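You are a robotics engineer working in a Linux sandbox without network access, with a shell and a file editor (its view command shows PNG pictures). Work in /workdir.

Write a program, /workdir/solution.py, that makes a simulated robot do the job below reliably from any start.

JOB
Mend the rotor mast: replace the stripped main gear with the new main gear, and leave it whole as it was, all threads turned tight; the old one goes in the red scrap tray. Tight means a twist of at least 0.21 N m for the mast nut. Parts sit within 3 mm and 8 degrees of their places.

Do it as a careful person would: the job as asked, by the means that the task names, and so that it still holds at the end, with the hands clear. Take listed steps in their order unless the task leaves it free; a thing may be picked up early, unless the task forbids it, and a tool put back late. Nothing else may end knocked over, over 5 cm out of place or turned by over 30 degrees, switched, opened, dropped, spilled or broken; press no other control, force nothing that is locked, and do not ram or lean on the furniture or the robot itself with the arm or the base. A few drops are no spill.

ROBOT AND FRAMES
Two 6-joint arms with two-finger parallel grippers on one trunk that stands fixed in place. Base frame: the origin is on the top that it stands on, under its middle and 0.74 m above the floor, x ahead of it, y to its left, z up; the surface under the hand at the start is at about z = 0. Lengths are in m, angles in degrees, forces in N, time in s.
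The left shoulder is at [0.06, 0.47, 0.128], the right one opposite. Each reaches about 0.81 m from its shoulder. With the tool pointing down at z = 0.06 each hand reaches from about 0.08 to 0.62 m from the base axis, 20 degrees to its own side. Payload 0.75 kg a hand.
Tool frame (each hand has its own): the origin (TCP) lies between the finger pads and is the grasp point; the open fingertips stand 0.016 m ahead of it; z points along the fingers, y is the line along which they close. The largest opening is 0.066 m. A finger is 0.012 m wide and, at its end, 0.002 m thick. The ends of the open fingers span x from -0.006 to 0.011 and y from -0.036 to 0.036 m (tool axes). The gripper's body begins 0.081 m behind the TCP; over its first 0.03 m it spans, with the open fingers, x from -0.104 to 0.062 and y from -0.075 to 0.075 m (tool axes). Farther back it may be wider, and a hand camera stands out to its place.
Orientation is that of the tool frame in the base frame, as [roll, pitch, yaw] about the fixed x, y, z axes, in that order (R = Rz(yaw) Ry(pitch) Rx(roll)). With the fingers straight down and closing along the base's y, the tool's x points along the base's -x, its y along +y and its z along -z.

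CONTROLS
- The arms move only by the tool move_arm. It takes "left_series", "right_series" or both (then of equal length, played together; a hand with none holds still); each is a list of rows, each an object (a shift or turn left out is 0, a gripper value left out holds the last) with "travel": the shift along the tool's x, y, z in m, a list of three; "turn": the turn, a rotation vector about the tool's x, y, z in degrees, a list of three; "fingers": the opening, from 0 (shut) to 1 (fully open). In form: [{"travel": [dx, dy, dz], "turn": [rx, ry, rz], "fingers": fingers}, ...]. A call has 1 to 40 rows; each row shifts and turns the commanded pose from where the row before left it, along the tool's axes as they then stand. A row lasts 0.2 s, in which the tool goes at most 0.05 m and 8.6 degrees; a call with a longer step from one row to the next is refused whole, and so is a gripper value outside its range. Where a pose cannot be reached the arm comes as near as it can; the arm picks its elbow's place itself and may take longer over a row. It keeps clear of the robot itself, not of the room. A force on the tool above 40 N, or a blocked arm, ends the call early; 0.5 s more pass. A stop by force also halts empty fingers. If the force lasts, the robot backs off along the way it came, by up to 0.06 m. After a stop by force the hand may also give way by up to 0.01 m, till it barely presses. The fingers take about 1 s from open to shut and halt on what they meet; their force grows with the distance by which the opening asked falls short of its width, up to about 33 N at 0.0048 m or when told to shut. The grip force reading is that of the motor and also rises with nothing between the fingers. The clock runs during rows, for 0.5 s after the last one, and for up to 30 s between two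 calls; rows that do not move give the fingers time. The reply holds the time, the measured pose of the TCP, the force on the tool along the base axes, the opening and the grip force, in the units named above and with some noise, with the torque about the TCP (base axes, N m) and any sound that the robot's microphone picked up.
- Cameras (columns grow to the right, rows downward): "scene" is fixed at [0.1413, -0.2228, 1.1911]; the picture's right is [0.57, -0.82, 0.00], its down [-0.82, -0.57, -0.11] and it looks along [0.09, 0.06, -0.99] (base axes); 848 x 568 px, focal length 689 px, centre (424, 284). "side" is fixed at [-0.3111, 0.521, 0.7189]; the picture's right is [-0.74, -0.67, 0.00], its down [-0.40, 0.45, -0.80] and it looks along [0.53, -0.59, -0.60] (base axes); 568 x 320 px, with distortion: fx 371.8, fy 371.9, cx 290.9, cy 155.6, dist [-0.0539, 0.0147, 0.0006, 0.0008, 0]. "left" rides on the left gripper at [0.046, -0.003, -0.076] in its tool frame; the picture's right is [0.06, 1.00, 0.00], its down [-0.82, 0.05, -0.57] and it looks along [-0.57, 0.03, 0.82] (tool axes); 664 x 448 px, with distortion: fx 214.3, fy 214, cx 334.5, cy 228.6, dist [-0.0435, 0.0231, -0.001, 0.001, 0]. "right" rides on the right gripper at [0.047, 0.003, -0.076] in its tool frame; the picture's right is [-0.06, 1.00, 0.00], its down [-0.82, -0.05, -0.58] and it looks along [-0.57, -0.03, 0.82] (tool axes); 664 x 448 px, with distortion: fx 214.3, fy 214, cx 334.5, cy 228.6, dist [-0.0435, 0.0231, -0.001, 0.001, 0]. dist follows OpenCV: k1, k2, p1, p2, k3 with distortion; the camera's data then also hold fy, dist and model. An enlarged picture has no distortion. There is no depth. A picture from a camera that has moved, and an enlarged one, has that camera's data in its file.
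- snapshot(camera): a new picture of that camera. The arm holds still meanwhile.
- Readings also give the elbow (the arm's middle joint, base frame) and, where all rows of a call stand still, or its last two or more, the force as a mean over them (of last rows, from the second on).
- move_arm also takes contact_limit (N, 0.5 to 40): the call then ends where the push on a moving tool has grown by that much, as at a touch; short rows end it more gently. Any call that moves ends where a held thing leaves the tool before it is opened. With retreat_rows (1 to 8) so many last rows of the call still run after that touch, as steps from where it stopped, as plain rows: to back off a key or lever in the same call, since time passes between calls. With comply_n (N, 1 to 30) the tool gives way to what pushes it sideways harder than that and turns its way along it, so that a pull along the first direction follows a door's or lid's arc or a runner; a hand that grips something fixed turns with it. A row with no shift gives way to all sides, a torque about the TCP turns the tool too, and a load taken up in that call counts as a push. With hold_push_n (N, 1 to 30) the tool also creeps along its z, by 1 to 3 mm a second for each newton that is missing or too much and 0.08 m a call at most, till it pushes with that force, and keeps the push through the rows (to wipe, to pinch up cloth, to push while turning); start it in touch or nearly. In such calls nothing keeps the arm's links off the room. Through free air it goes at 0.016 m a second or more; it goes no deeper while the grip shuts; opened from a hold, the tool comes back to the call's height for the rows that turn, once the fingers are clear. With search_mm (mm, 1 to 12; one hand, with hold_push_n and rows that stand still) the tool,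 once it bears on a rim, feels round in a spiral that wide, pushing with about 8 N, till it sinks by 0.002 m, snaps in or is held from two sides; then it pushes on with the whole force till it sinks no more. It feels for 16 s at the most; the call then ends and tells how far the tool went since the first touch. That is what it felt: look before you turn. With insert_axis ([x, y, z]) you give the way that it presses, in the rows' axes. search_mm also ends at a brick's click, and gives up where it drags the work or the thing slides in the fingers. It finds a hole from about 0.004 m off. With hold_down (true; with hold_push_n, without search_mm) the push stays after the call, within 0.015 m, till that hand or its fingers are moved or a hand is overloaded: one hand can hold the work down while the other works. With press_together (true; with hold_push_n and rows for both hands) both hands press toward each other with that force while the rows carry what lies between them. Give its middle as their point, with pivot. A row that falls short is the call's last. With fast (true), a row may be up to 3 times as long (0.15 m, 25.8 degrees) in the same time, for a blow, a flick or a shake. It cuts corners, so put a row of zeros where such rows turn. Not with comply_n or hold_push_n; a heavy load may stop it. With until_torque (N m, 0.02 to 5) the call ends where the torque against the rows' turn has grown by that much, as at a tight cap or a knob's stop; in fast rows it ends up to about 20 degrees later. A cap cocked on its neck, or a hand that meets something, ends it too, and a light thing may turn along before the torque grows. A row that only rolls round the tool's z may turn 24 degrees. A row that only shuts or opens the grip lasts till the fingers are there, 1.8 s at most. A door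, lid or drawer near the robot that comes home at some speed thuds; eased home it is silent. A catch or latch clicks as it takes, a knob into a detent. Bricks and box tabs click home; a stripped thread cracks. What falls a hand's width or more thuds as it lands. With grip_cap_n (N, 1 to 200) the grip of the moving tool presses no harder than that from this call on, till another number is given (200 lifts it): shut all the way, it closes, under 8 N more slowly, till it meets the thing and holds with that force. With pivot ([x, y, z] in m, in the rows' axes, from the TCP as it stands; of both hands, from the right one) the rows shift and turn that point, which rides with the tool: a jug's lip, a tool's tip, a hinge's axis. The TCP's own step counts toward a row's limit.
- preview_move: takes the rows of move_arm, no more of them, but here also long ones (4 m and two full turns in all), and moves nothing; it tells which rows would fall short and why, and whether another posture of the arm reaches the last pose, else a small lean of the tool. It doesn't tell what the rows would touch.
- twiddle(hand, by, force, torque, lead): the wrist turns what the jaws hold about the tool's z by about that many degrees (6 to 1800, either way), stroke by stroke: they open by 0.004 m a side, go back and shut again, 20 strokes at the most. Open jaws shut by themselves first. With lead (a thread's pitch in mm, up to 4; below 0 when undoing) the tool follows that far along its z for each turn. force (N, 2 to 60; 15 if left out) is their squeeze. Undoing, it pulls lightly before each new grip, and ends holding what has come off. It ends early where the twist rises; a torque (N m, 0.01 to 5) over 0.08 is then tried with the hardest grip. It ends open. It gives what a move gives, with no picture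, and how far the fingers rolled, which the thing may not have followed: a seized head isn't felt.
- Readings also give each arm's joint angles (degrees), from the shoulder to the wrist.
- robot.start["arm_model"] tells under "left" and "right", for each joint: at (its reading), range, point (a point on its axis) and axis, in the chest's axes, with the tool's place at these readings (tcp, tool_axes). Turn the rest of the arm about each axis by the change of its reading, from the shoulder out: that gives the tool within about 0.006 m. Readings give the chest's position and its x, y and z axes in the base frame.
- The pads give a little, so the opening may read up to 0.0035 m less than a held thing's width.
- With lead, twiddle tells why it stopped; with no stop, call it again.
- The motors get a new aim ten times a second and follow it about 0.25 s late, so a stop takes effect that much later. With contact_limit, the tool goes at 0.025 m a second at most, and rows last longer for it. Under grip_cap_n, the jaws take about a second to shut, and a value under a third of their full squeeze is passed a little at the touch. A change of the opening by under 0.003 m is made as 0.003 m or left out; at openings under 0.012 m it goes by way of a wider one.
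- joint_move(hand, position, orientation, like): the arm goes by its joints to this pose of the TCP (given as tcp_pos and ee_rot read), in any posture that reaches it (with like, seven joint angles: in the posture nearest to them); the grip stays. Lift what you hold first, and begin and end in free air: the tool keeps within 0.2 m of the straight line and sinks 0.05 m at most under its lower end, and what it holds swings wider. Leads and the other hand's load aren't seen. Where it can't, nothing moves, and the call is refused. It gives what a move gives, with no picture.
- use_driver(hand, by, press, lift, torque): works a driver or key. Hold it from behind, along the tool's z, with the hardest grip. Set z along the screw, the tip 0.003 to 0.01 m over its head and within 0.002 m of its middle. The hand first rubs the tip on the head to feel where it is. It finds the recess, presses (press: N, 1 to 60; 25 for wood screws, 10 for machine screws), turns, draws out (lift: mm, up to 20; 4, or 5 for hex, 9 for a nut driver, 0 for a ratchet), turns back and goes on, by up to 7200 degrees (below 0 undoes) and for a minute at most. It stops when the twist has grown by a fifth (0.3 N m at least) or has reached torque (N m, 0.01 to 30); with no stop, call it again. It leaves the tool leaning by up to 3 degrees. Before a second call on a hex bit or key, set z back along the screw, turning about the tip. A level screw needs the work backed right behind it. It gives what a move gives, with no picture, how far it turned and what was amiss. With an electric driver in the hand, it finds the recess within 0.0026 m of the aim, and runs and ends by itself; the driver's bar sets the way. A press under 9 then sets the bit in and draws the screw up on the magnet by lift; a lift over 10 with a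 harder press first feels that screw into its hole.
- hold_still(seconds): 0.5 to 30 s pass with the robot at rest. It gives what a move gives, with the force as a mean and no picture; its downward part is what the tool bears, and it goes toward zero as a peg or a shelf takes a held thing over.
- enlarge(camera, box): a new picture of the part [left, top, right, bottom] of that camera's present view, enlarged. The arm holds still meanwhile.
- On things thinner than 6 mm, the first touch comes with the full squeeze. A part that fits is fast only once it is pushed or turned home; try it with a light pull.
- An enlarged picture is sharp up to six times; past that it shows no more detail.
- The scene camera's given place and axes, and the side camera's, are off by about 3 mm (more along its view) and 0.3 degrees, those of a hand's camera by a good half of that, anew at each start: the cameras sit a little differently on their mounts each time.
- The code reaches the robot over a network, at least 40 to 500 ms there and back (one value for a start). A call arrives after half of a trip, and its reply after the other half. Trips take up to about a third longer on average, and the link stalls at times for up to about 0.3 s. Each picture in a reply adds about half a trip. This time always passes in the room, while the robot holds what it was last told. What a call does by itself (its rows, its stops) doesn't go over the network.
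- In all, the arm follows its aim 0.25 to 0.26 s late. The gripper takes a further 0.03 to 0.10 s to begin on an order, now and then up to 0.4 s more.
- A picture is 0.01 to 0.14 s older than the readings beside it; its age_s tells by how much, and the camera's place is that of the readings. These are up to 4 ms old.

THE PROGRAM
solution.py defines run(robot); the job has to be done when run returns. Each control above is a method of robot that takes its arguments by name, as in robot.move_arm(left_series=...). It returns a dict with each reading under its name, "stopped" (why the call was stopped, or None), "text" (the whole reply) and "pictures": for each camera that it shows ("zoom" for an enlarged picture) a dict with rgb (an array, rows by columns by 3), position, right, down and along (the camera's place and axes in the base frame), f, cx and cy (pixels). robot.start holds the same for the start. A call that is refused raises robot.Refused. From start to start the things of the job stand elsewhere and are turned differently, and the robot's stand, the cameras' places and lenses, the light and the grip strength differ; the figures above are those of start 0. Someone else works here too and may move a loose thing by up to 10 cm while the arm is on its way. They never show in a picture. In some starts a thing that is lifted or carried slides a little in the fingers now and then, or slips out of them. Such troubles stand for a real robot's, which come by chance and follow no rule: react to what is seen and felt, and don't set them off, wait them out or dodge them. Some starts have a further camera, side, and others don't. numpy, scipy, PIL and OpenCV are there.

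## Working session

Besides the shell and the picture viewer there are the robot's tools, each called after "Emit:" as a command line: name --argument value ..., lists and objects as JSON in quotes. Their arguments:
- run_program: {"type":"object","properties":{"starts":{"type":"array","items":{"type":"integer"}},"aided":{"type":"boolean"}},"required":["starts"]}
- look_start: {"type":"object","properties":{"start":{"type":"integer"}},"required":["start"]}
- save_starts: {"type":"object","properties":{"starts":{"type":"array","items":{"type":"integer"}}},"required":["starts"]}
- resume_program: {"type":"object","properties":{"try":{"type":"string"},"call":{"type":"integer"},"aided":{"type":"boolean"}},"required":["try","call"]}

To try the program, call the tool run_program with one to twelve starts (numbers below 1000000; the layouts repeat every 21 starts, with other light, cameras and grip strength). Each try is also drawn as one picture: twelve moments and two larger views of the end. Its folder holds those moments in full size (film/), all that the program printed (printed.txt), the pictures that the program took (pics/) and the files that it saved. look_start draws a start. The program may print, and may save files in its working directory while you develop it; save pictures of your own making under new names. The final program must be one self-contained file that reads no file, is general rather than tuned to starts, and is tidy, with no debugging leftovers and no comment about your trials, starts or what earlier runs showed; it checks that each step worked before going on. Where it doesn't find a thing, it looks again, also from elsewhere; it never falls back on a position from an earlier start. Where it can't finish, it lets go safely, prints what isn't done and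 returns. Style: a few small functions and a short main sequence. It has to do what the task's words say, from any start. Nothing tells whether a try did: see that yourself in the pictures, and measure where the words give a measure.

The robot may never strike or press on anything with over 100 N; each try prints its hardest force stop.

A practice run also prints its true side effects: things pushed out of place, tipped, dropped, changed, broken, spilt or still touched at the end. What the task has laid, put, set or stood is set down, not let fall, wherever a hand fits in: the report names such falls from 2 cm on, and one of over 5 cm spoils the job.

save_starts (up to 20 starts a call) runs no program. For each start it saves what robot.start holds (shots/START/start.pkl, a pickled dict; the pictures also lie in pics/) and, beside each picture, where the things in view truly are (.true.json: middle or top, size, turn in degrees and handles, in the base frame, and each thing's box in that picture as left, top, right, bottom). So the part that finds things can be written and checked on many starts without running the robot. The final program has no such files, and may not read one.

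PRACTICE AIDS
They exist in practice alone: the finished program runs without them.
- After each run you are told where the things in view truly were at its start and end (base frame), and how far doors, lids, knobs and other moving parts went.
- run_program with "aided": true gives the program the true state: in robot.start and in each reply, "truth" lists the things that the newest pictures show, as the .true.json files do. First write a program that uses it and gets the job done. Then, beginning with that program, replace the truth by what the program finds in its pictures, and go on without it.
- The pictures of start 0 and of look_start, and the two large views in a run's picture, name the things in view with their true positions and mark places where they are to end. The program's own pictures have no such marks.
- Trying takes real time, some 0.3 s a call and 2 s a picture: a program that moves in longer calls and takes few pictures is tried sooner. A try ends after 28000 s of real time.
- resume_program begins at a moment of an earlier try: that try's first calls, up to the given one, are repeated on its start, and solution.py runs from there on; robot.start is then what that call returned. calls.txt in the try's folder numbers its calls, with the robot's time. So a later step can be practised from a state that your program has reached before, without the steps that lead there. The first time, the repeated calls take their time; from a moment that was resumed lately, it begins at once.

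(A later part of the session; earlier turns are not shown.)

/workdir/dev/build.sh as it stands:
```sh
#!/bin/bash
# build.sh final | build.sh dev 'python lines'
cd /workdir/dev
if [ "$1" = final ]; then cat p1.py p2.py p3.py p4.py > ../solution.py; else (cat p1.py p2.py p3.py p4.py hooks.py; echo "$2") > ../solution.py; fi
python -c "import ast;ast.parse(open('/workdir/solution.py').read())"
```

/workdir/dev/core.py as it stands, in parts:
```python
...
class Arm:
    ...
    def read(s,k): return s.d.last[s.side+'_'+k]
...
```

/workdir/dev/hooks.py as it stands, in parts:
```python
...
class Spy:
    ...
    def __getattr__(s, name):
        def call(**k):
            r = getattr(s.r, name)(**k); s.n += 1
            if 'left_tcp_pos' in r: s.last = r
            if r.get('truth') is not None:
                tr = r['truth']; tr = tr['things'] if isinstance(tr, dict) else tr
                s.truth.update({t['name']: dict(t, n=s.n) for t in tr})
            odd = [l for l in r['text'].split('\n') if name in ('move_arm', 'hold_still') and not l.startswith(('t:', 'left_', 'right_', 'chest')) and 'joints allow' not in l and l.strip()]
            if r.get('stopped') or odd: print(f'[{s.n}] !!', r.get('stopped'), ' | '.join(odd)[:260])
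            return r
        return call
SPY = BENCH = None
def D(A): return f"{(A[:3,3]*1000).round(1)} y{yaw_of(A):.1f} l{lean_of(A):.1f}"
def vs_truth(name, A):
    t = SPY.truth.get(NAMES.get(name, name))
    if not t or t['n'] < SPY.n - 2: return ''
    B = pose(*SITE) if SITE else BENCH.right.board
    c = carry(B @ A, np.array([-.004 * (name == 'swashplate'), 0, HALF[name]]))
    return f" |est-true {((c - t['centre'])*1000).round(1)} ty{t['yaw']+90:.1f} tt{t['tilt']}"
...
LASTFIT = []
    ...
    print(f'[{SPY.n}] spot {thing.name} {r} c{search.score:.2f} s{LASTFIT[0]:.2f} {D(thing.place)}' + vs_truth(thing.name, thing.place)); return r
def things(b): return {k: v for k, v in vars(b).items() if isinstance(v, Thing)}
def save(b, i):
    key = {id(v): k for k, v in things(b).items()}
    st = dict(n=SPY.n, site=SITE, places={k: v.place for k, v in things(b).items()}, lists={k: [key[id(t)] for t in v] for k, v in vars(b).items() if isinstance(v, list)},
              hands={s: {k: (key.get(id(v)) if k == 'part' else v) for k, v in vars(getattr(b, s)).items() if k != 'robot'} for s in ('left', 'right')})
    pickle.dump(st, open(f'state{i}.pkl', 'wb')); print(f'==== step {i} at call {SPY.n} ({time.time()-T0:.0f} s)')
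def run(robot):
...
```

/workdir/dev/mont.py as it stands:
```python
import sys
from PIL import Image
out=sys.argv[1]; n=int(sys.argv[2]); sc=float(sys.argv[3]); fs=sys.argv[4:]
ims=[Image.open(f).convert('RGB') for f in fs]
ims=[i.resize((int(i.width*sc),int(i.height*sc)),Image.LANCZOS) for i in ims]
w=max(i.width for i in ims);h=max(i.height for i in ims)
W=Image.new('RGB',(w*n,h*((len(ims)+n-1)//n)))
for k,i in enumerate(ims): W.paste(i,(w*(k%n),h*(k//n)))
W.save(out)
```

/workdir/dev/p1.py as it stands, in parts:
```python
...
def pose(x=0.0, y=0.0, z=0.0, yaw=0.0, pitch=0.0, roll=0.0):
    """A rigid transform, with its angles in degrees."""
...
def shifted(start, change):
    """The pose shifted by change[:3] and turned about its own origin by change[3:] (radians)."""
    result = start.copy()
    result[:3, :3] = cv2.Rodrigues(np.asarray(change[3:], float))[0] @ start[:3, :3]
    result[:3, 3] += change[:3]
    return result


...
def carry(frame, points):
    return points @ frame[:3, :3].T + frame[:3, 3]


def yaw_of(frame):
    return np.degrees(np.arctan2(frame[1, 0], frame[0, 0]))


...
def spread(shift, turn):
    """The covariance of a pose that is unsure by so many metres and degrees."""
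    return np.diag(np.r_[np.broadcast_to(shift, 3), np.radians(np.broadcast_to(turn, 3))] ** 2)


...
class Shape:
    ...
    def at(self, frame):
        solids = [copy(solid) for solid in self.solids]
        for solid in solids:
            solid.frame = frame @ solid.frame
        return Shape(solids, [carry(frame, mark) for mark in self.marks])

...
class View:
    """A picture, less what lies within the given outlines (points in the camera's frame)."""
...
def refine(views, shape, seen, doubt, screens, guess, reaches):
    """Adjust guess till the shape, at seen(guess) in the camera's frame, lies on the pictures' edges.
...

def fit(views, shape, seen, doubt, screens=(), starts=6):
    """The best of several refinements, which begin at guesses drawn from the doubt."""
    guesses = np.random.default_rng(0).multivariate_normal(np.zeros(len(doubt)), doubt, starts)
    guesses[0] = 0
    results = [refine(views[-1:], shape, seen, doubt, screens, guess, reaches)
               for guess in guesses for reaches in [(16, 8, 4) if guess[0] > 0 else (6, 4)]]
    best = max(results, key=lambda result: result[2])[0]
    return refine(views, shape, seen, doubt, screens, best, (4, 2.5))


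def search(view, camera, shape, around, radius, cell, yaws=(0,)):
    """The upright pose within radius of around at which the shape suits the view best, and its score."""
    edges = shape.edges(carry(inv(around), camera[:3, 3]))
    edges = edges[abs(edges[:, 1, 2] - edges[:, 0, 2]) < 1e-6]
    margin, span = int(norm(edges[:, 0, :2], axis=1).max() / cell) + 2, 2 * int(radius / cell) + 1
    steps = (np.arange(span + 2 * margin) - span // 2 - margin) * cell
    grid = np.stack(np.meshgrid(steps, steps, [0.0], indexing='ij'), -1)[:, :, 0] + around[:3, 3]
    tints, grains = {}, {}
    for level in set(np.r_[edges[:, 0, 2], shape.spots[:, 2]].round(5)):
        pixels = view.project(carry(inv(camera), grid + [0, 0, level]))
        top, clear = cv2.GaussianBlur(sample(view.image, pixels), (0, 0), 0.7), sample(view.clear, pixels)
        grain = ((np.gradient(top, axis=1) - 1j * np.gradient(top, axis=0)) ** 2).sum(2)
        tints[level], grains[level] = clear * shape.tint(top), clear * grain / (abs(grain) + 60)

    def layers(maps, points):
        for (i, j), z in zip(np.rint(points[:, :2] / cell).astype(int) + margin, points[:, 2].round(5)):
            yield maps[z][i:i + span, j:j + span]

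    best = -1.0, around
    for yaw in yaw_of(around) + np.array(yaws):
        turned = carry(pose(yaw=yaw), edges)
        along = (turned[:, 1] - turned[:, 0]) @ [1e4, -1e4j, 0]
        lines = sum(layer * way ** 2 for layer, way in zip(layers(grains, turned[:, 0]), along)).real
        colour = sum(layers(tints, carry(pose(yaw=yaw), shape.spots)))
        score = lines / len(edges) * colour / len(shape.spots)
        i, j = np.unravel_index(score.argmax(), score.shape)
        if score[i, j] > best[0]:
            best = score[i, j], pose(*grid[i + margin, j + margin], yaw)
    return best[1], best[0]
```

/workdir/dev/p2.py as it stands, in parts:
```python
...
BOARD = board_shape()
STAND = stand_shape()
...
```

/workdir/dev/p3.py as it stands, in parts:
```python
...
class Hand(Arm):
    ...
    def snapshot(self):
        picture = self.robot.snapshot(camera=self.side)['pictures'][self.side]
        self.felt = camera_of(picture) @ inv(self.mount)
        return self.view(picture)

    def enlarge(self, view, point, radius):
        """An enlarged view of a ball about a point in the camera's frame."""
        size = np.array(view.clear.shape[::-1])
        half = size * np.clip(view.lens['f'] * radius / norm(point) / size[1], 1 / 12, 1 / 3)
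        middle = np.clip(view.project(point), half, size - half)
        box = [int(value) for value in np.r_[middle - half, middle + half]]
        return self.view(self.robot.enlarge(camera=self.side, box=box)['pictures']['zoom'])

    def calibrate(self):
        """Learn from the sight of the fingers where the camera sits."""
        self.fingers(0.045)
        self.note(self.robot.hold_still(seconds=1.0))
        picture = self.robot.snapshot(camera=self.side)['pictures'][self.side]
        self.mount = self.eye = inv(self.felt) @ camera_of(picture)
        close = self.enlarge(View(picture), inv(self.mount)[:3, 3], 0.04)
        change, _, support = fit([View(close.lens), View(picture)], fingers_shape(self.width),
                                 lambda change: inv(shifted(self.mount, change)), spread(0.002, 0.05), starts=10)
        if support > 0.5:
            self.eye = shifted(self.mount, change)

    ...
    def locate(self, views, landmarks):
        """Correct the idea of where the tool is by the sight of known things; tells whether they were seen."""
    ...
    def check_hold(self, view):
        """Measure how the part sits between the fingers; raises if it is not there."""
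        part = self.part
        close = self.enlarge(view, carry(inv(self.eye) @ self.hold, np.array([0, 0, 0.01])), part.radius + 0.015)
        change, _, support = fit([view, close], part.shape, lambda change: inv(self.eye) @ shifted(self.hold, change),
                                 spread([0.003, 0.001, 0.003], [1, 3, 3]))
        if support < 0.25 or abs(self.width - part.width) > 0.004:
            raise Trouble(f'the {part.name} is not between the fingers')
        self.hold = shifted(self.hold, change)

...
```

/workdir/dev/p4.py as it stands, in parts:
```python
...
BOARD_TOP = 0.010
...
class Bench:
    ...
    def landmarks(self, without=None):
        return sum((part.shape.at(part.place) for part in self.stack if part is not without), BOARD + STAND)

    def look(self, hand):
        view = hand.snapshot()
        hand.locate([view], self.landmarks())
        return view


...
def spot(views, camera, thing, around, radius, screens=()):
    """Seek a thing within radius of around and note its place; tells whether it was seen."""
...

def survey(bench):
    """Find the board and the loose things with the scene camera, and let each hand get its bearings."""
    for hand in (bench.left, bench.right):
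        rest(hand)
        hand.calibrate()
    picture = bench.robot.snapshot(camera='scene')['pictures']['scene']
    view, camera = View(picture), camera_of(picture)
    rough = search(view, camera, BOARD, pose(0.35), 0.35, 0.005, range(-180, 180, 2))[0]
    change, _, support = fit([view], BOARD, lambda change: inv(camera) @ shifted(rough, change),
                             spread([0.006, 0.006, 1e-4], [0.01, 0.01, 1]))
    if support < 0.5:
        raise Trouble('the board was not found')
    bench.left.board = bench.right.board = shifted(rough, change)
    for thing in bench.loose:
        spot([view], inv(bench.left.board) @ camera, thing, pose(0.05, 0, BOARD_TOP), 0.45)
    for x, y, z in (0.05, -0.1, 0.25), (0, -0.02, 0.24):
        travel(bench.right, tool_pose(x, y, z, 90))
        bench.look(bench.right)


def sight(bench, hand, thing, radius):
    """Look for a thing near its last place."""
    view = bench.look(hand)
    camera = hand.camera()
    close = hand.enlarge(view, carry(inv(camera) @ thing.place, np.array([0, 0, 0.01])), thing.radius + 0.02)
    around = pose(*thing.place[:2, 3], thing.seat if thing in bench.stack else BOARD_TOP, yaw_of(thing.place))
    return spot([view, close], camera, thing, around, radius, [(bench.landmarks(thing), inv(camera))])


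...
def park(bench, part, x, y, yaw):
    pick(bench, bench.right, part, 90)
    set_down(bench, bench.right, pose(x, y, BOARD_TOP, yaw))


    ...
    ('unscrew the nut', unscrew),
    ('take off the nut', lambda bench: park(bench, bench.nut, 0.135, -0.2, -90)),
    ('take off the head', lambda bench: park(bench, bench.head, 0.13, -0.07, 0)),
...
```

```bash
cd /workdir; head -n 105 runs/016_start1/printed.txt | cut -c1-190; ls runs/016_start1/*.jpg | wc -l
```

```text
==== step 0 at call 0 (0 s)
==== find the work
[1]   move  x1 to [280. 450. 280.] err [-2.1 -1.2 -0.3] [ 0.2 -0.4  0.1] play [0.16 0.99 0.5  0.23 0.22 0.19]
[5] calibrate s0.69 [-0.2 -2.2  0.1] [ 0.  0. -0.] eye [ 46.1  -4.5 -74.8]
[6]   move  x1 to [ 280. -450.  280.] err [-1.4 -0.7  0.2] [ 0.5 -0.2  0. ] play [0.16 1.01 0.52 0.25 0.24 0.2 ]
[10] calibrate s0.69 [ 1.5  1.9 -1.7] [ 0.  0. -0.] eye [ 48.4   3.  -77.7]
[11] spot new gear True c0.63 s0.60 [ 14.4 298.5  10.6] y37.9 l1.9 |est-true [ 0.1 -1.9  0.6] ty218.0 tt0
[11] spot scrap tray True c0.90 s0.96 [  11.5 -249.4    9.7] y-0.0 l5.2 |est-true [-2.4  0.7 -0.9] ty0.0 tt0
[12]   move  x1 to [  50. -100.  250.] err [ 0.9  1.1 -3.8] [-0.7  0.3 -0.1] play [0.15 0.95 0.5  0.22 0.22 0.22]
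[13]   move  x1 to [  50. -100.  250.] err [ 1.1  0.5 -2.4] [-0.2  0.2 -0.1] play [0.14 0.99 0.51 0.22 0.21 0.22]
[14] look True s0.78 shift [ 0.6 -4.4  1.9] [-1.8 -1.6  3.1] at [  50. -105.  249.]
[15]   move  x1 to [  0. -20. 240.] err [-1.5 -0.4 -2.2] [-0.6  0.  -0.1] play [0.11 0.98 0.54 0.25 0.2  0.18]
[16]   move  x1 to [  0. -20. 240.] err [-0.3  1.3 -0.1] [ 0.  -0.4  0.2] play [0.14 0.98 0.53 0.29 0.18 0.19]
[17] look True s0.79 shift [-1.4  0.3 -0.9] [-0.1  0.1  0. ] at [ -4. -20. 239.]
==== step 1 at call 17 (48 s)
==== unscrew the nut
[18]   move  x1 to [ -0.  -0. 212.] err [ 0.8 -0.   0.7] [-0.2  0.  -0.1] play [0.15 0.96 0.49 0.29 0.22 0.18]
[19] look True s0.80 shift [-0.1 -0.1 -0.6] [-0.  0. -0.] at [ -1.  -1. 212.]
[20] spot mast nut True c0.82 s0.75 [ -0.2   0.1 167.1] y-0.0 l0.1 |est-true [-0.2  0.1  0.1] ty0.0 tt0
[23]   move  x3 to [ -0.   0. 187.] err [-0.1 -0.1 -0.2] [-0.3  0.1 -0.1] play [0.13 0.98 0.46 0.29 0.18 0.18]
[25] roll (np.float64(191.1),) True q6 164.3 tw -0.04 at [ -0.3   0.5 185.6] w0.045 F[-0.3, 1.7, 0.4]
[26] look True s0.65 shift [-1.8  2.5  0.4] [ 0.3 -0.1  0.1] at [ -1.   0. 186.]
[27] spot mast nut True c0.83 s0.83 [  0.1  -0.4 167. ] y-0.0 l0.1 |est-true [ 0.1 -0.4  0. ] ty0.0 tt0
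[28]   move  x1 to [  0.  -0. 187.] err [0.9 0.1 0. ] [-0.1  0.   0.5] play [0.12 0.96 0.43 0.29 0.16 0.12]
[30] roll (-330,) True q6 -165.4 tw 0.06 at [ -1.7   0.7 187.5] w0.0301 F[-0.1, 1.2, 3.5]
[32] roll (np.float64(330.8),) True q6 164.1 tw -0.02 at [ -0.5  -0.2 187.2] w0.0461 F[0.0, 0.8, -0.4]
[33] look True s0.70 shift [-0.1  0.5 -0.2] [-0.1 -0.2 -0.2] at [  1.  -2. 187.]
[34] spot mast nut True c0.83 s0.71 [  0.1  -0.5 167.2] y0.0 l0.1 |est-true [ 0.1 -0.5 -0.8] ty-29.0 tt0
[37]   move  x3 to [  0.  -1. 187.] err [ 0.1 -0.2 -0.7] [-0.1  0.   0.1] play [0.11 0.96 0.39 0.29 0.16 0.1 ]
[39] roll (-330,) True q6 -165.3 tw 0.04 at [ -2.3   0.6 187.8] w0.0304 F[0.7, 3.9, 7.0]
[41] roll (np.float64(330.8),) True q6 164.1 tw -0.01 at [  0.5  -1.2 187.8] w0.0464 F[-1.2, -1.6, -1.3]
[42] look True s0.68 shift [0.  0.2 0.1] [-0.1 -0.1 -0. ] at [  1.  -3. 187.]
[43] spot mast nut True c0.85 s0.59 [ -0.7  -1.6 166.9] y-0.0 l0.1 |est-true [-0.7 -1.6 -2.1] ty-57.0 tt0
[45]   move  x2 to [ -1.  -2. 186.] err [ 0.4 -0.2  0.7] [ 0.  -0.1  0.1] play [0.12 0.94 0.4  0.28 0.13 0.1 ]
[47] roll (-330,) True q6 -164.8 tw 0.02 at [ -3.8  -0.4 188.2] w0.0302 F[0.8, 4.6, 6.0]
[49] roll (np.float64(330.5),) True q6 164.1 tw 0.05 at [ -0.9  -2.3 188.4] w0.0463 F[0.0, 0.0, -1.1]
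[50] look True s0.67 shift [-0.1 -0.1  0.4] [-0.   0.  -0.1] at [  0.  -5. 189.]
[51] spot mast nut True c0.84 s0.50 [ -0.8  -0.8 167. ] y0.0 l0.1 |est-true [-0.8 -0.8 -3. ] ty-88.0 tt0
[52]   move  x1 to [ -1.  -1. 187.] err [ 0.7 -0.5  1.9] [ 0.2 -0.3  0.1] play [0.12 0.97 0.41 0.27 0.14 0.11]
[54] roll (-330,) True q6 -164.9 tw 0.05 at [ -3.3   0.3 189.7] w0.0302 F[-0.3, 1.9, 3.0]
[56] roll (np.float64(330.3),) True q6 164.2 tw -0.01 at [ -1.2  -1.6 189.4] w0.0463 F[0.1, 0.5, -1.2]
[57] look True s0.67 shift [ 0.1  0.5 -0.3] [-0.  0.  0.] at [  0.  -4. 189.]
[58] spot mast nut True c0.84 s0.38 [ -0.9  -2.  167. ] y-0.0 l0.1 |est-true [-0.9 -2.1 -4. ] ty243.0 tt0
[63]   move  x5 to [ -1.  -2. 186.] err [-0.3 -0.1 -0.4] [0.1 0.1 0. ] play [0.11 1.01 0.34 0.26 0.15 0.11]
[65] roll (-330,) True q6 -164.9 tw 0.04 at [ -4.   -0.2 187.5] w0.0302 F[-2.7, -0.4, -0.2]
[67] roll (np.float64(330.6),) True q6 164.4 tw 0.01 at [ -1.5  -1.4 187.7] w0.0463 F[0.7, 1.9, 1.4]
[68] look True s0.64 shift [ 0.2 -0.1  0.2] [-0.  0. -0.] at [ -0.  -4. 187.]
[69] spot mast nut True c0.79 s0.42 [ -0.7  -1.5 167. ] y-0.0 l0.2 |est-true [ 0.3 -1.5 -6. ] ty212.0 tt0
[70]   move  x1 to [ -1.  -2. 187.] err [-1.   0.1  1.5] [ 0.1  0.  -0. ] play [0.11 1.02 0.33 0.27 0.13 0.1 ]
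[72] roll (-330,) True q6 -164.6 tw 0.04 at [ -3.2   0.3 189.2] w0.0302 F[-1.5, -0.2, -2.4]
[74] roll (np.float64(330.0),) True q6 164.1 tw 0.01 at [ -1.2  -0.9 188.9] w0.0463 F[-1.2, -0.6, -0.3]
[75] look True s0.67 shift [ 0.1  0.2 -0.1] [-0.1 -0.   0. ] at [ -0.  -3. 189.]
[76] spot mast nut True c0.75 s0.38 [ -0.3  -1.9 167. ] y-0.0 l0.2 |est-true [ 0.7 -0.9 -7. ] ty184.0 tt0
[78]   move  x2 to [ -0.  -2. 187.] err [ 0.2  0.1 -1.1] [-0.1 -0.1 -0.1] play [0.1  1.02 0.3  0.26 0.12 0.1 ]
[80] roll (-330,) True q6 -165.4 tw 0.01 at [ -3.1   0.1 186.3] w0.0308 F[0.6, 4.5, 1.3]
[82] roll (165.0,) True q6 -1.5 tw -0.03 at [ -0.8  -2.3 186.2] w0.0457 F[-0.9, -0.4, -1.0]
==== step 2 at call 82 (270 s)
==== take off the nut
[86]   move  x1 to [ -0.  -2. 235.] err [ 0.3 -1.1 -0.2] [-0.3  0.1  0.2] play [0.1  1.01 0.3  0.26 0.1  0.07]
[87]   move  x1 to [ -0.  -2. 235.] err [ 1.2  0.8 -0.4] [ 0.2 -0.1  0.2] play [0.11 1.02 0.3  0.26 0.08 0.11]
[88] look True s0.50 shift [ 0.2 -1.3 -0.3] [-0.2 -0.   0.2] at [ -1.  -4. 234.]
[89] spot mast nut True c0.82 s0.51 [ -1.6   2.9 167. ] y-0.0 l0.2 |est-true [-1.5  4.  -7. ] ty154.0 tt0
[90]   move  x1 to [ -2.   3. 217.] err [-0.8 -0.5 -0.3] [0.2 0.  0.1] play [0.11 1.04 0.25 0.25 0.06 0.11]
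[91] look True s0.52 shift [ 0.5 -0.7 -0.3] [-0.   0.1  0. ] at [ -4.   1. 216.]
[92] spot mast nut True c0.83 s0.37 [ -0.8   3.8 167. ] y-0.0 l0.0 |est-true [-0.8  4.8 -7. ] ty154.0 tt0
[93]   move  x1 to [ -1.   4. 195.] err [ 1.  -0.5 -0.5] [-0.2 -0.  -0. ] play [0.1  1.03 0.26 0.24 0.07 0.11]
[94]   move  x1 to [ -1.   4. 187.] err [-0.8  0.1 -0.2] [-0.1  0.2  0.1] play [0.1  1.04 0.27 0.23 0.09 0.11]
[98] hold  mast nut s0.58 w0.0308 d [-1.2 -0.4 -5.2] [ 0.1  0.1 -0. ] part [ -2.1   1.8 208.6] y-0.2 l0.4 |est-true [-1.2  3.8 -2.4] ty151.0 tt0
[99]   move  x1 to [ 134. -200.  225.] err [-1.3 -1.5 -2.4] [0.6 0.8 0.1] play [0.06 1.05 0.33 0.18 0.1  0.17]
[100]   move  x1 to [ 134. -200.   74.] err [-0.3 -2.  -1.8] [ 0.1  0.1 -0.1] play [0.09 1.05 0.28 0.2  0.06 0.2 ]
[101] look True s0.83 shift [ 0.3  0.7 -0.1] [ 0. -0. -0.] at [ 134. -201.   72.]
[102] hold  mast nut s0.81 w0.0308 d [ 1.9  0.1 -2.2] [ 0.  -0.2 -0. ] part [ 133.5 -200.9   60.4] y-90.0 l0.2 |est-true [ 2.5  5.1 -2.6] ty61.0 tt1
[103]   move  x1 to [ 136. -200.   30.] err [1.1 0.2 1.4] [0.1 0.1 0.1] play [0.09 1.05 0.32 0.2  0.1  0.19]
[104] lower x1 4.5 part [ 136.6 -199.5   14.5] y-89.9 l0.4 F[-3.6, -1.8, 24.1]
==== step 3 at call 108 (330 s)
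==== take off the head
[114]   move  x1 to [  0.   3. 235.] err [-0.3  1.1 -1.7] [-0.6 -0.6 -0.2] play [0.06 1.02 0.31 0.15 0.1  0.25]
[115]   move  x1 to [  0.   3. 235.] err [-1.   1.6 -1.7] [-0.2 -0.2  0.2] play [0.09 1.03 0.31 0.18 0.09 0.26]
[116] look True s0.60 shift [ 1.  -0.4  0.1] [0.1 0.1 0.1] at [ -2.   3. 233.]
[117] spot rotor head True c0.72 s0.65 [ -0.4   0.2 137.9] y-26.5 l0.5 |est-true [-0.3  0.3 -0.6] ty-27.0 tt0
[118]   move  x1 to [ -0.   3. 188.] err [ 1.1  0.3 -2. ] [-0.3 -0.1 -0.1] play [0.09 1.   0.32 0.17 0.09 0.25]
[119] look True s0.68 shift [-0.4 -0.9  0.2] [-0.1  0.  -0.1] at [ -2.   2. 186.]
[120] spot rotor head True c0.57 s0.63 [  0.    0.1 138. ] y-26.5 l0.5 |est-true [-0.   0.3 -0.5] ty-27.0 tt0
[121]   move  x1 to [ -0.   3. 166.] err [1.  0.6 1. ] [-0.1 -0.1  0.1] play [0.09 0.98 0.37 0.17 0.13 0.24]
[122]   move  x1 to [ -0.   3. 158.] err [ 0.   0.  -0.7] [ 0.  -0.1 -0.2] play [0.09 0.98 0.35 0.17 0.11 0.22]
[127] hold  rotor head s0.60 w0.0313 d [-0.8 -0.4  0.2] [-0.4  1.6 -0.7] part [ -2.2  -0.4 201.7] y-26.1 l2.3 |est-true [-0.1  0.2 -0.8] ty-27.0 tt0
[129]   move  x1 to [129. -69. 225.] err [-0.8 -0.9 -1.6] [0.1 0.8 0. ] play [0.06 0.97 0.37 0.11 0.08 0.2 ]
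[130]   move  x1 to [129. -69.  80.] err [-0.7  0.1 -0.2] [-0.   0.3  0.2] play [0.06 0.96 0.38 0.14 0.1  0.17]
[131] look True s0.77 shift [ 1.4 -0.5  0.2] [-0.  -0.2 -0. ] at [128. -71.  80.]
[132] hold  rotor head s0.57 w0.0313 d [ 0.5 -0.1 -0.6] [ 0.3  0.7 -0.2] part [128.9 -72.7  60.5] y0.4 l0.7 |est-true [-0.2  1.4 -1. ] ty0.0 tt2
[133]   move  x1 to [129. -68.  38.] err [-0.9  1.7  0.4] [0.2 0.1 0.2] play [0.08 0.96 0.39 0.12 0.1  0.15]
[134] lower x1 -1.3 part [129.4 -67.7   8.7] y0.1 l0.5 F[0.2, 1.4, 10.6]
==== step 4 at call 138 (406 s)
37
```

```bash
cd /workdir; python dev/mont.py dev/a.png 4 0.72 $(ls runs/016_start1/f00{14,19,20,26,27,69,98}_*.jpg runs/016_start1/f01{01,02,17,27,31}_*.jpg); head -50 runs/016_start1/calls.txt | cut -c1-120
```

```text
1 2.5 s move_arm
2 4.0 s move_arm
3 5.8 s hold_still
4 6.2 s snapshot
5 6.7 s enlarge
6 10.0 s move_arm
7 11.3 s move_arm
8 13.1 s hold_still
9 13.6 s snapshot
10 14.1 s enlarge
11 14.7 s snapshot
12 28.2 s move_arm
13 30.0 s move_arm
14 30.4 s snapshot
15 35.2 s move_arm
16 37.1 s move_arm
17 37.5 s snapshot
18 39.7 s move_arm
19 40.2 s snapshot
20 41.0 s enlarge
21 43.5 s move_arm
22 45.2 s move_arm
23 46.9 s move_arm
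24 48.0 s move_arm
25 50.9 s move_arm
26 51.4 s snapshot
27 52.3 s enlarge
28 54.3 s move_arm
29 55.8 s move_arm
30 59.6 s move_arm
31 61.0 s move_arm
32 64.8 s move_arm
33 65.2 s snapshot
34 66.0 s enlarge
35 68.0 s move_arm
36 69.7 s move_arm
37 71.3 s move_arm
38 73.0 s move_arm
39 76.9 s move_arm
40 78.2 s move_arm
41 82.0 s move_arm
42 82.4 s snapshot
43 83.3 s enlarge
44 85.2 s move_arm
45 86.9 s move_arm
46 89.0 s move_arm
47 92.8 s move_arm
48 94.2 s move_arm
49 98.0 s move_arm
50 98.4 s snapshot
```

View /workdir/dev/a.png

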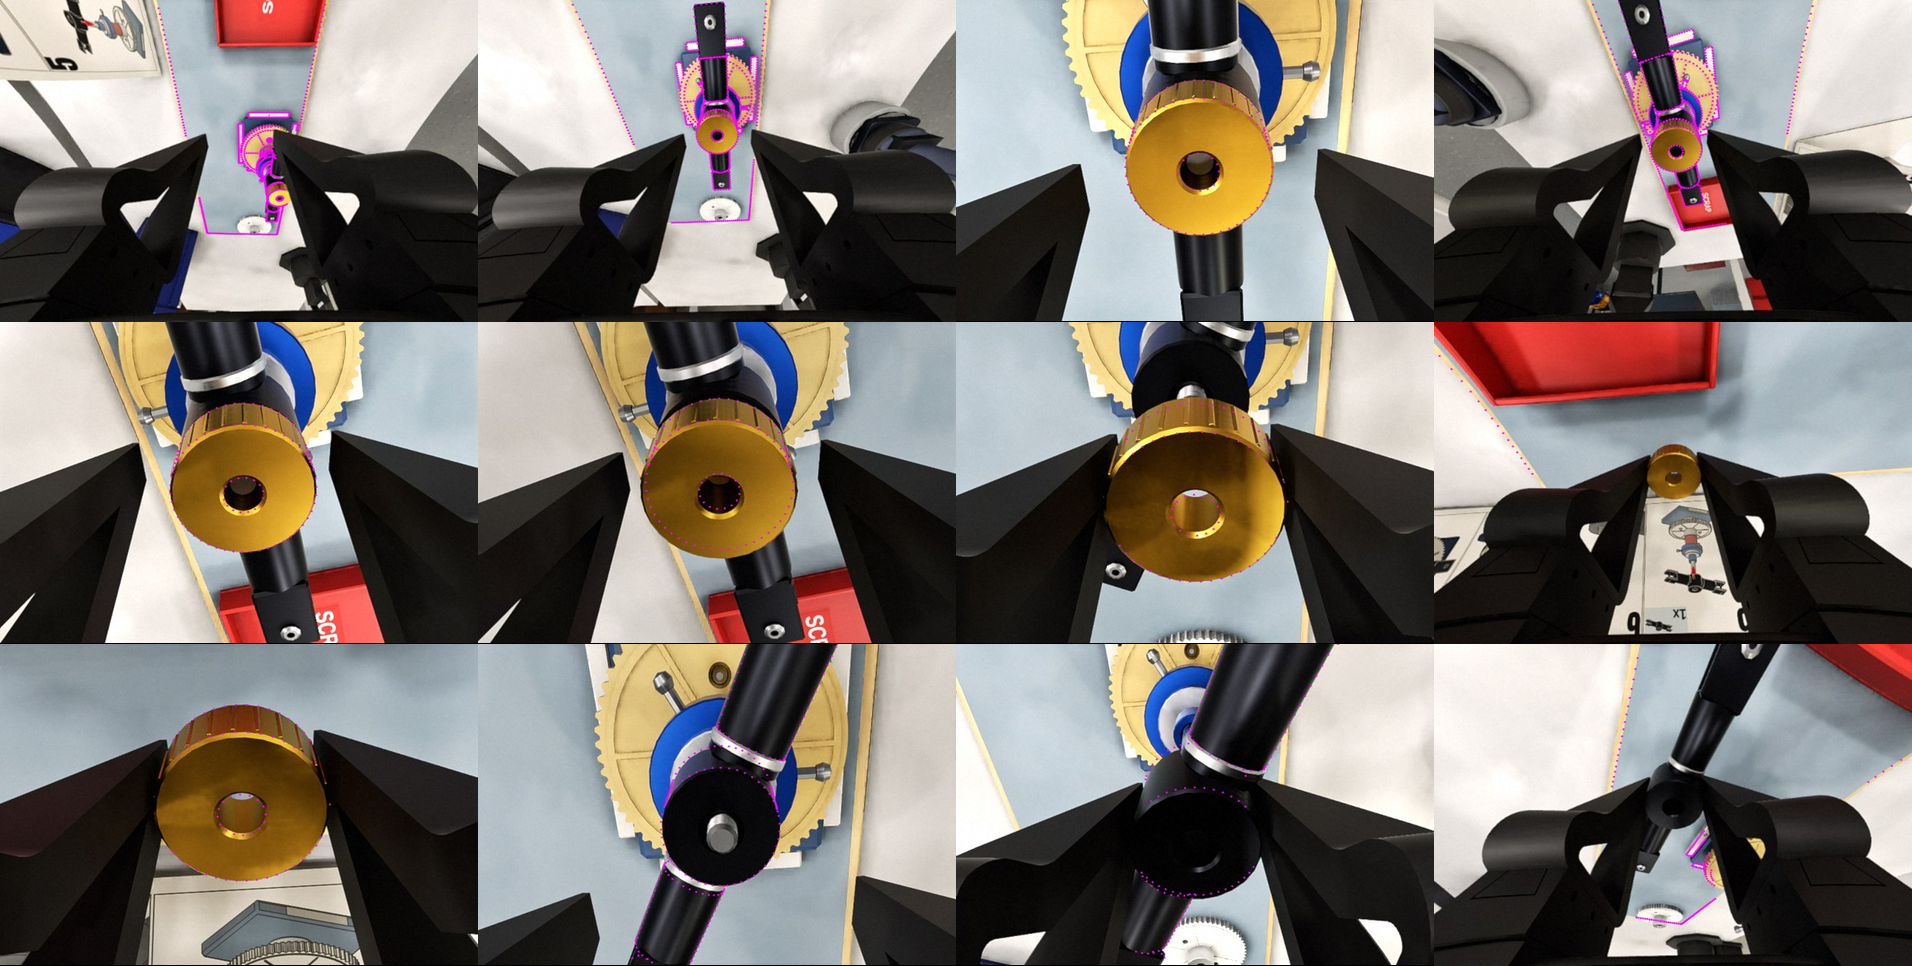

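```bash
cd /workdir/dev; python - <<'EOF'
s=open('p1.py').read()
a=s.index("def fit(views"); b=s.index("def search(")
s=s[:a]+'''def fit(views, shape, seen, doubt, screens=(), starts=6):
    """The best of several refinements, which begin in the first view at guesses drawn from the doubt."""
    guesses = np.random.default_rng(0).multivariate_normal(np.zeros(len(doubt)), doubt, starts)
    guesses[0] = 0
    results = [refine(views[:1], shape, seen, doubt, screens, guess, (12, 6, 3) if index % 2 else (5, 3))
               for index, guess in enumerate(guesses)]
    results.sort(key=lambda result: -result[2])
    reaches = [(2.5,)] if len(views) == 1 else [(4, 2.5), (9, 4, 2.5), (6, 2.5)]
    return max((refine(views, shape, seen, doubt, screens, result[0], reach) for result, reach in zip(results, reaches)),
               key=lambda result: result[2])


'''+s[b:]
open('p1.py','w').write(s)
s=open('p3.py').read()
s=s.replace("fit([View(close.lens), View(picture)]","fit([View(picture), View(close.lens)]")
s=s.replace("spread([0.003, 0.001, 0.003], [1, 3, 3]))","spread([0.003, 0.001, 0.003], [1, 3, 3]), starts=12)")
open('p3.py','w').write(s)
s=open('p4.py').read()
s=s.replace('''        return sum((part.shape.at(part.place) for part in self.stack if part is not without), BOARD + STAND)
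''','''        return sum((part.shape.at(pose(z=part.place[2, 3], yaw=yaw_of(part.place)))
                    for part in self.stack if part is not without), BOARD + STAND)
''')
s=s.replace('''    def look(self, hand):
        view = hand.snapshot()
        hand.locate([view], self.landmarks())
''','''    def look(self, hand, without=None):
        view = hand.snapshot()
        hand.locate([view], self.landmarks(without))
''')
s=s.replace('''    view = bench.look(hand)
    camera = hand.camera()
    close = hand.enlarge(view, carry(inv(camera) @ thing.place, np.array([0, 0, 0.01])), thing.radius + 0.02)
    around = pose(*thing.place[:2, 3], thing.seat if thing in bench.stack else BOARD_TOP, yaw_of(thing.place))
    return spot([view, close], camera, thing, around, radius, [(bench.landmarks(thing), inv(camera))])
''','''    views = [bench.look(hand, thing)]
    camera = hand.camera()
    if thing.radius < 0.02:
        views.append(hand.enlarge(views[0], carry(inv(camera) @ thing.place, np.array([0, 0, 0.01])), 0.04))
    screens = [(bench.landmarks(thing), inv(camera))]
    if thing in bench.stack:
        return gauge(views, camera, thing, screens)
    return spot(views, camera, thing, pose(*thing.place[:2, 3], BOARD_TOP, yaw_of(thing.place)), radius, screens)
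''')
s=s.replace('''def survey(bench):''','''def gauge(views, camera, part, screens):
    """Measure the height and turn of a part on the mast; tells whether it was seen."""
    rough = pose(z=part.place[2, 3], yaw=yaw_of(part.place))
    change, _, support = fit(views, part.shape, lambda change: inv(camera) @ shifted(rough, change),
                             spread([0.001, 0.001, 0.003], [0.3, 0.3, 10 if part.period else 0.01]), screens, 12)
    if support > 0.35:
        part.place = shifted(rough, change)
    return support > 0.35


def survey(bench):''')
s=s.replace("park(bench, bench.nut, 0.135, -0.2, -90)","park(bench, bench.nut, 0.135, -0.2, 0)")
open('p4.py','w').write(s)
s=open('hooks.py').read()
s=s.replace("            r = getattr(s.r, name)(**k); s.n += 1\n","            t = time.time(); r = getattr(s.r, name)(**k); s.n += 1\n            a = TIMES.setdefault(name, [0, 0.0, 0]); a[0] += 1; a[1] += time.time() - t; a[2] += len(k.get('left_series', k.get('right_series', [])))\n")
s=s.replace("SPY = BENCH = None","SPY = BENCH = None; TIMES = {}")
s=s.replace("({time.time()-T0:.0f} s)')","({time.time()-T0:.0f} s, cpu {time.process_time():.0f})', {k: (v[0], round(v[1]), v[2]) for k, v in TIMES.items()})")
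s=s.replace("def things(b)",'''_gauge = gauge
def gauge(views, camera, thing, *a, **k):
    r = _gauge(views, camera, thing, *a, **k)
    print(f'[{SPY.n}] gauge {thing.name} {r} s{LASTFIT[0]:.2f} {D(thing.place)}' + vs_truth(thing.name, thing.place)); return r
def things(b)''')
open('hooks.py','w').write(s)
EOF
./build.sh dev 'LAST=7; VERBOSE=1'
```

```text
(no output)
```

Emit:
run_program --starts '[1]' --aided true

```text
start 1: the program ran to its end; ended at 412 s after 232 calls; force stops 0; side effects: none; picture: runs/017_start1/film.png
truly, at the start (base frame, m): main gear middle [0.284, 0.22, 0.024], turned 128.0 degrees; bearing block middle [0.27, -0.08, 0.088], turned -90.0 degrees; swashplate middle [0.266, -0.08, 0.12], turned -90.0 degrees; rotor head middle [0.27, -0.08, 0.152], turned -90.0 degrees; mast nut middle [0.27, -0.08, 0.174], turned -90.0 degrees; stripped main gear middle [0.27, -0.08, 0.06], turned -90.0 degrees; red scrap tray inside top [0.285, -0.33, 0.014], turned -90.0 degrees; blue tool box lid middle [0.623, 0.355, 0.27], turned to -0.0 degrees (shut 0.0, open 100.0); scrap tray middle [0.285, -0.33, 0.023], turned -90.0 degrees; blue tool box middle [0.631, 0.352, 0.115], turned 65.0 degrees; mast stand middle [0.27, -0.08, 0.093], turned -90.0 degrees; rotor project board middle [0.325, -0.08, 0.01], turned -90.0 degrees; rotor leaflet middle [0.568, -0.426, 0.133], turned -90.0 degrees
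truly, at the end (base frame, m): main gear middle [0.284, 0.22, 0.024], turned 128.0 degrees; bearing block middle [0.231, -0.204, 0.024], turned 177.0 degrees; swashplate middle [0.31, -0.202, 0.028], turned -180.0 degrees; rotor head middle [0.398, -0.151, 0.025], turned -90.0 degrees; mast nut middle [0.404, -0.285, 0.017], turned 62.0 degrees; stripped main gear middle [0.282, -0.328, 0.028], turned -98.0 degrees; red scrap tray inside top [0.285, -0.33, 0.014], turned -90.0 degrees; scrap tray middle [0.285, -0.33, 0.023], turned -90.0 degrees; rotor leaflet middle [0.568, -0.426, 0.133], turned -90.0 degrees; blue tool box lid middle [0.623, 0.355, 0.27], turned to -0.0 degrees (shut 0.0, open 100.0); blue tool box middle [0.631, 0.352, 0.115], turned 65.0 degrees; mast stand middle [0.27, -0.081, 0.093], turned -90.0 degrees
truly, parts that move: blue tool box lid turns from 0 (shut) to 100 (open) degrees: -0 at the start, -0 to -0 on the way, -0 at the end
37), 'hold_still': (2, 3, 0), 'snapshot': (29, 52, 0), 'enlarge': (20, 34, 0)}
==== scrap the old gear
[194]   move  x1 to [  11. -249.  225.] err [-1.3 -0.2 -0.4] [ 0.4  0.  -0.2] play [0.07 0.94 0.38 0.29 0.23 0.13]
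[195]   move  x1 to [  11. -249.  150.] err [-0.4  0.2 -1.1] [ 0.3  0.2 -0.1] play [0.09 0.94 0.36 0.33 0.21 0.12]
[196] look True s0.88 shift [ 1.2 -0.3  0.2] [-0.  -0.3  0.1] at [  11. -249.  149.]
[196] spot scrap tray True c0.74 s0.95 [  11.9 -249.7    9.7] y-0.0 l0.6 |est-true [-3.   0.2 -0.8] ty0.0 tt0
[200]   move  x1 to [ -1.  -2. 225.] err [-2.9 -0.1 -3.3] [-0.7  0.2 -0.1] play [0.06 0.92 0.38 0.27 0.25 0.06]
[201]   move  x1 to [ -1.  -2. 157.] err [-0.2  0.9  0.7] [-0.3 -0.3  0.4] play [0.07 0.91 0.41 0.29 0.28 0.06]
[202] look True s0.49 shift [-0.1 -1.4 -1.1] [-0.2  0.1  0.1] at [ -3.  -3. 157.]
[202] gauge stripped gear True s0.71 [ 0.  -0.4 46.8] y-1.3 l0.0 |est-true [0.  0.6 0.8] ty0.0 tt0
[203]   move  x1 to [ -1.  -3. 108.] err [-0.2  1.5 -1.3] [0.2 0.1 0.2] play [0.07 0.88 0.41 0.25 0.24 0.06]
[204] look True s0.44 shift [ 0.2 -0.2 -0.3] [ 0. -0. -0.] at [ -3.  -2. 106.]
[204] gauge stripped gear True s0.73 [-0.2 -0.1 46.6] y-1.5 l0.0 |est-true [-0.1  0.9  0.6] ty0.0 tt0
[205]   move  x1 to [-1. -3. 86.] err [0.3 0.9 1.3] [ 0.2 -0.1  0. ] play [0.08 0.88 0.42 0.24 0.23 0.06]
[210]   move  x5 to [-1. -3. 78.] err [-0.1  0.1  0.4] [-0.1  0.1  0.1] play [0.08 0.88 0.42 0.19 0.18 0.08]
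[217] hold  stripped gear s0.61 w0.0313 d [ 0.3 -0.5  1.4] [ 0.3 -0.4 -0.3] part [ -0.8  -0.7 190.3] y-1.8 l0.5 |est-true [1.1 0.3 0.3] ty0.0 tt0
[218]   move  x1 to [  10. -252.  225.] err [ 1.2  0.3 -0.8] [0.8 0.1 0.3] play [0.06 0.91 0.4  0.13 0.19 0.06]
[219]   move  x1 to [  10. -252.   96.] err [ 0.9  0.  -0.4] [ 0.1  0.3 -0.3] play [0.07 0.87 0.41 0.1  0.19 0.06]
[220] look True s0.73 shift [ 0.3  0.  -0.6] [ 0.1  0.1 -0.2] at [   9. -252.   96.]
[221] hold  stripped gear s0.58 w0.0313 d [-0.   0.1 -0. ] [ 0.1 -0.1  0.3] part [  11.  -249.1   63.6] y-10.6 l0.5 |est-true [0.1 0.7 0.6] ty-9.0 tt0
[222]   move  x1 to [  10. -252.   54.] err [-1.6 -0.  -1.7] [ 0.1  0.3 -0.3] play [0.07 0.87 0.38 0.06 0.17 0.06]
[223] lower x1 0.1 part [  13.7 -247.5   14.2] y-10.1 l1.0 F[-1.5, -2.6, 12.3]
[232]   move  x1 to [  12. -363.  280.] err [-1.7  0.8 -1.7] [ 0.4  0.3 -0. ] play [0.06 0.88 0.42 0.1  0.17 0.06]
==== step 7 at call 232 (625 s, cpu 32) {'move_arm': (174, 495, 919), 'hold_still': (2, 3, 0), 'snapshot': (34, 61, 0), 'enlarge': (22, 37, 0)}
```

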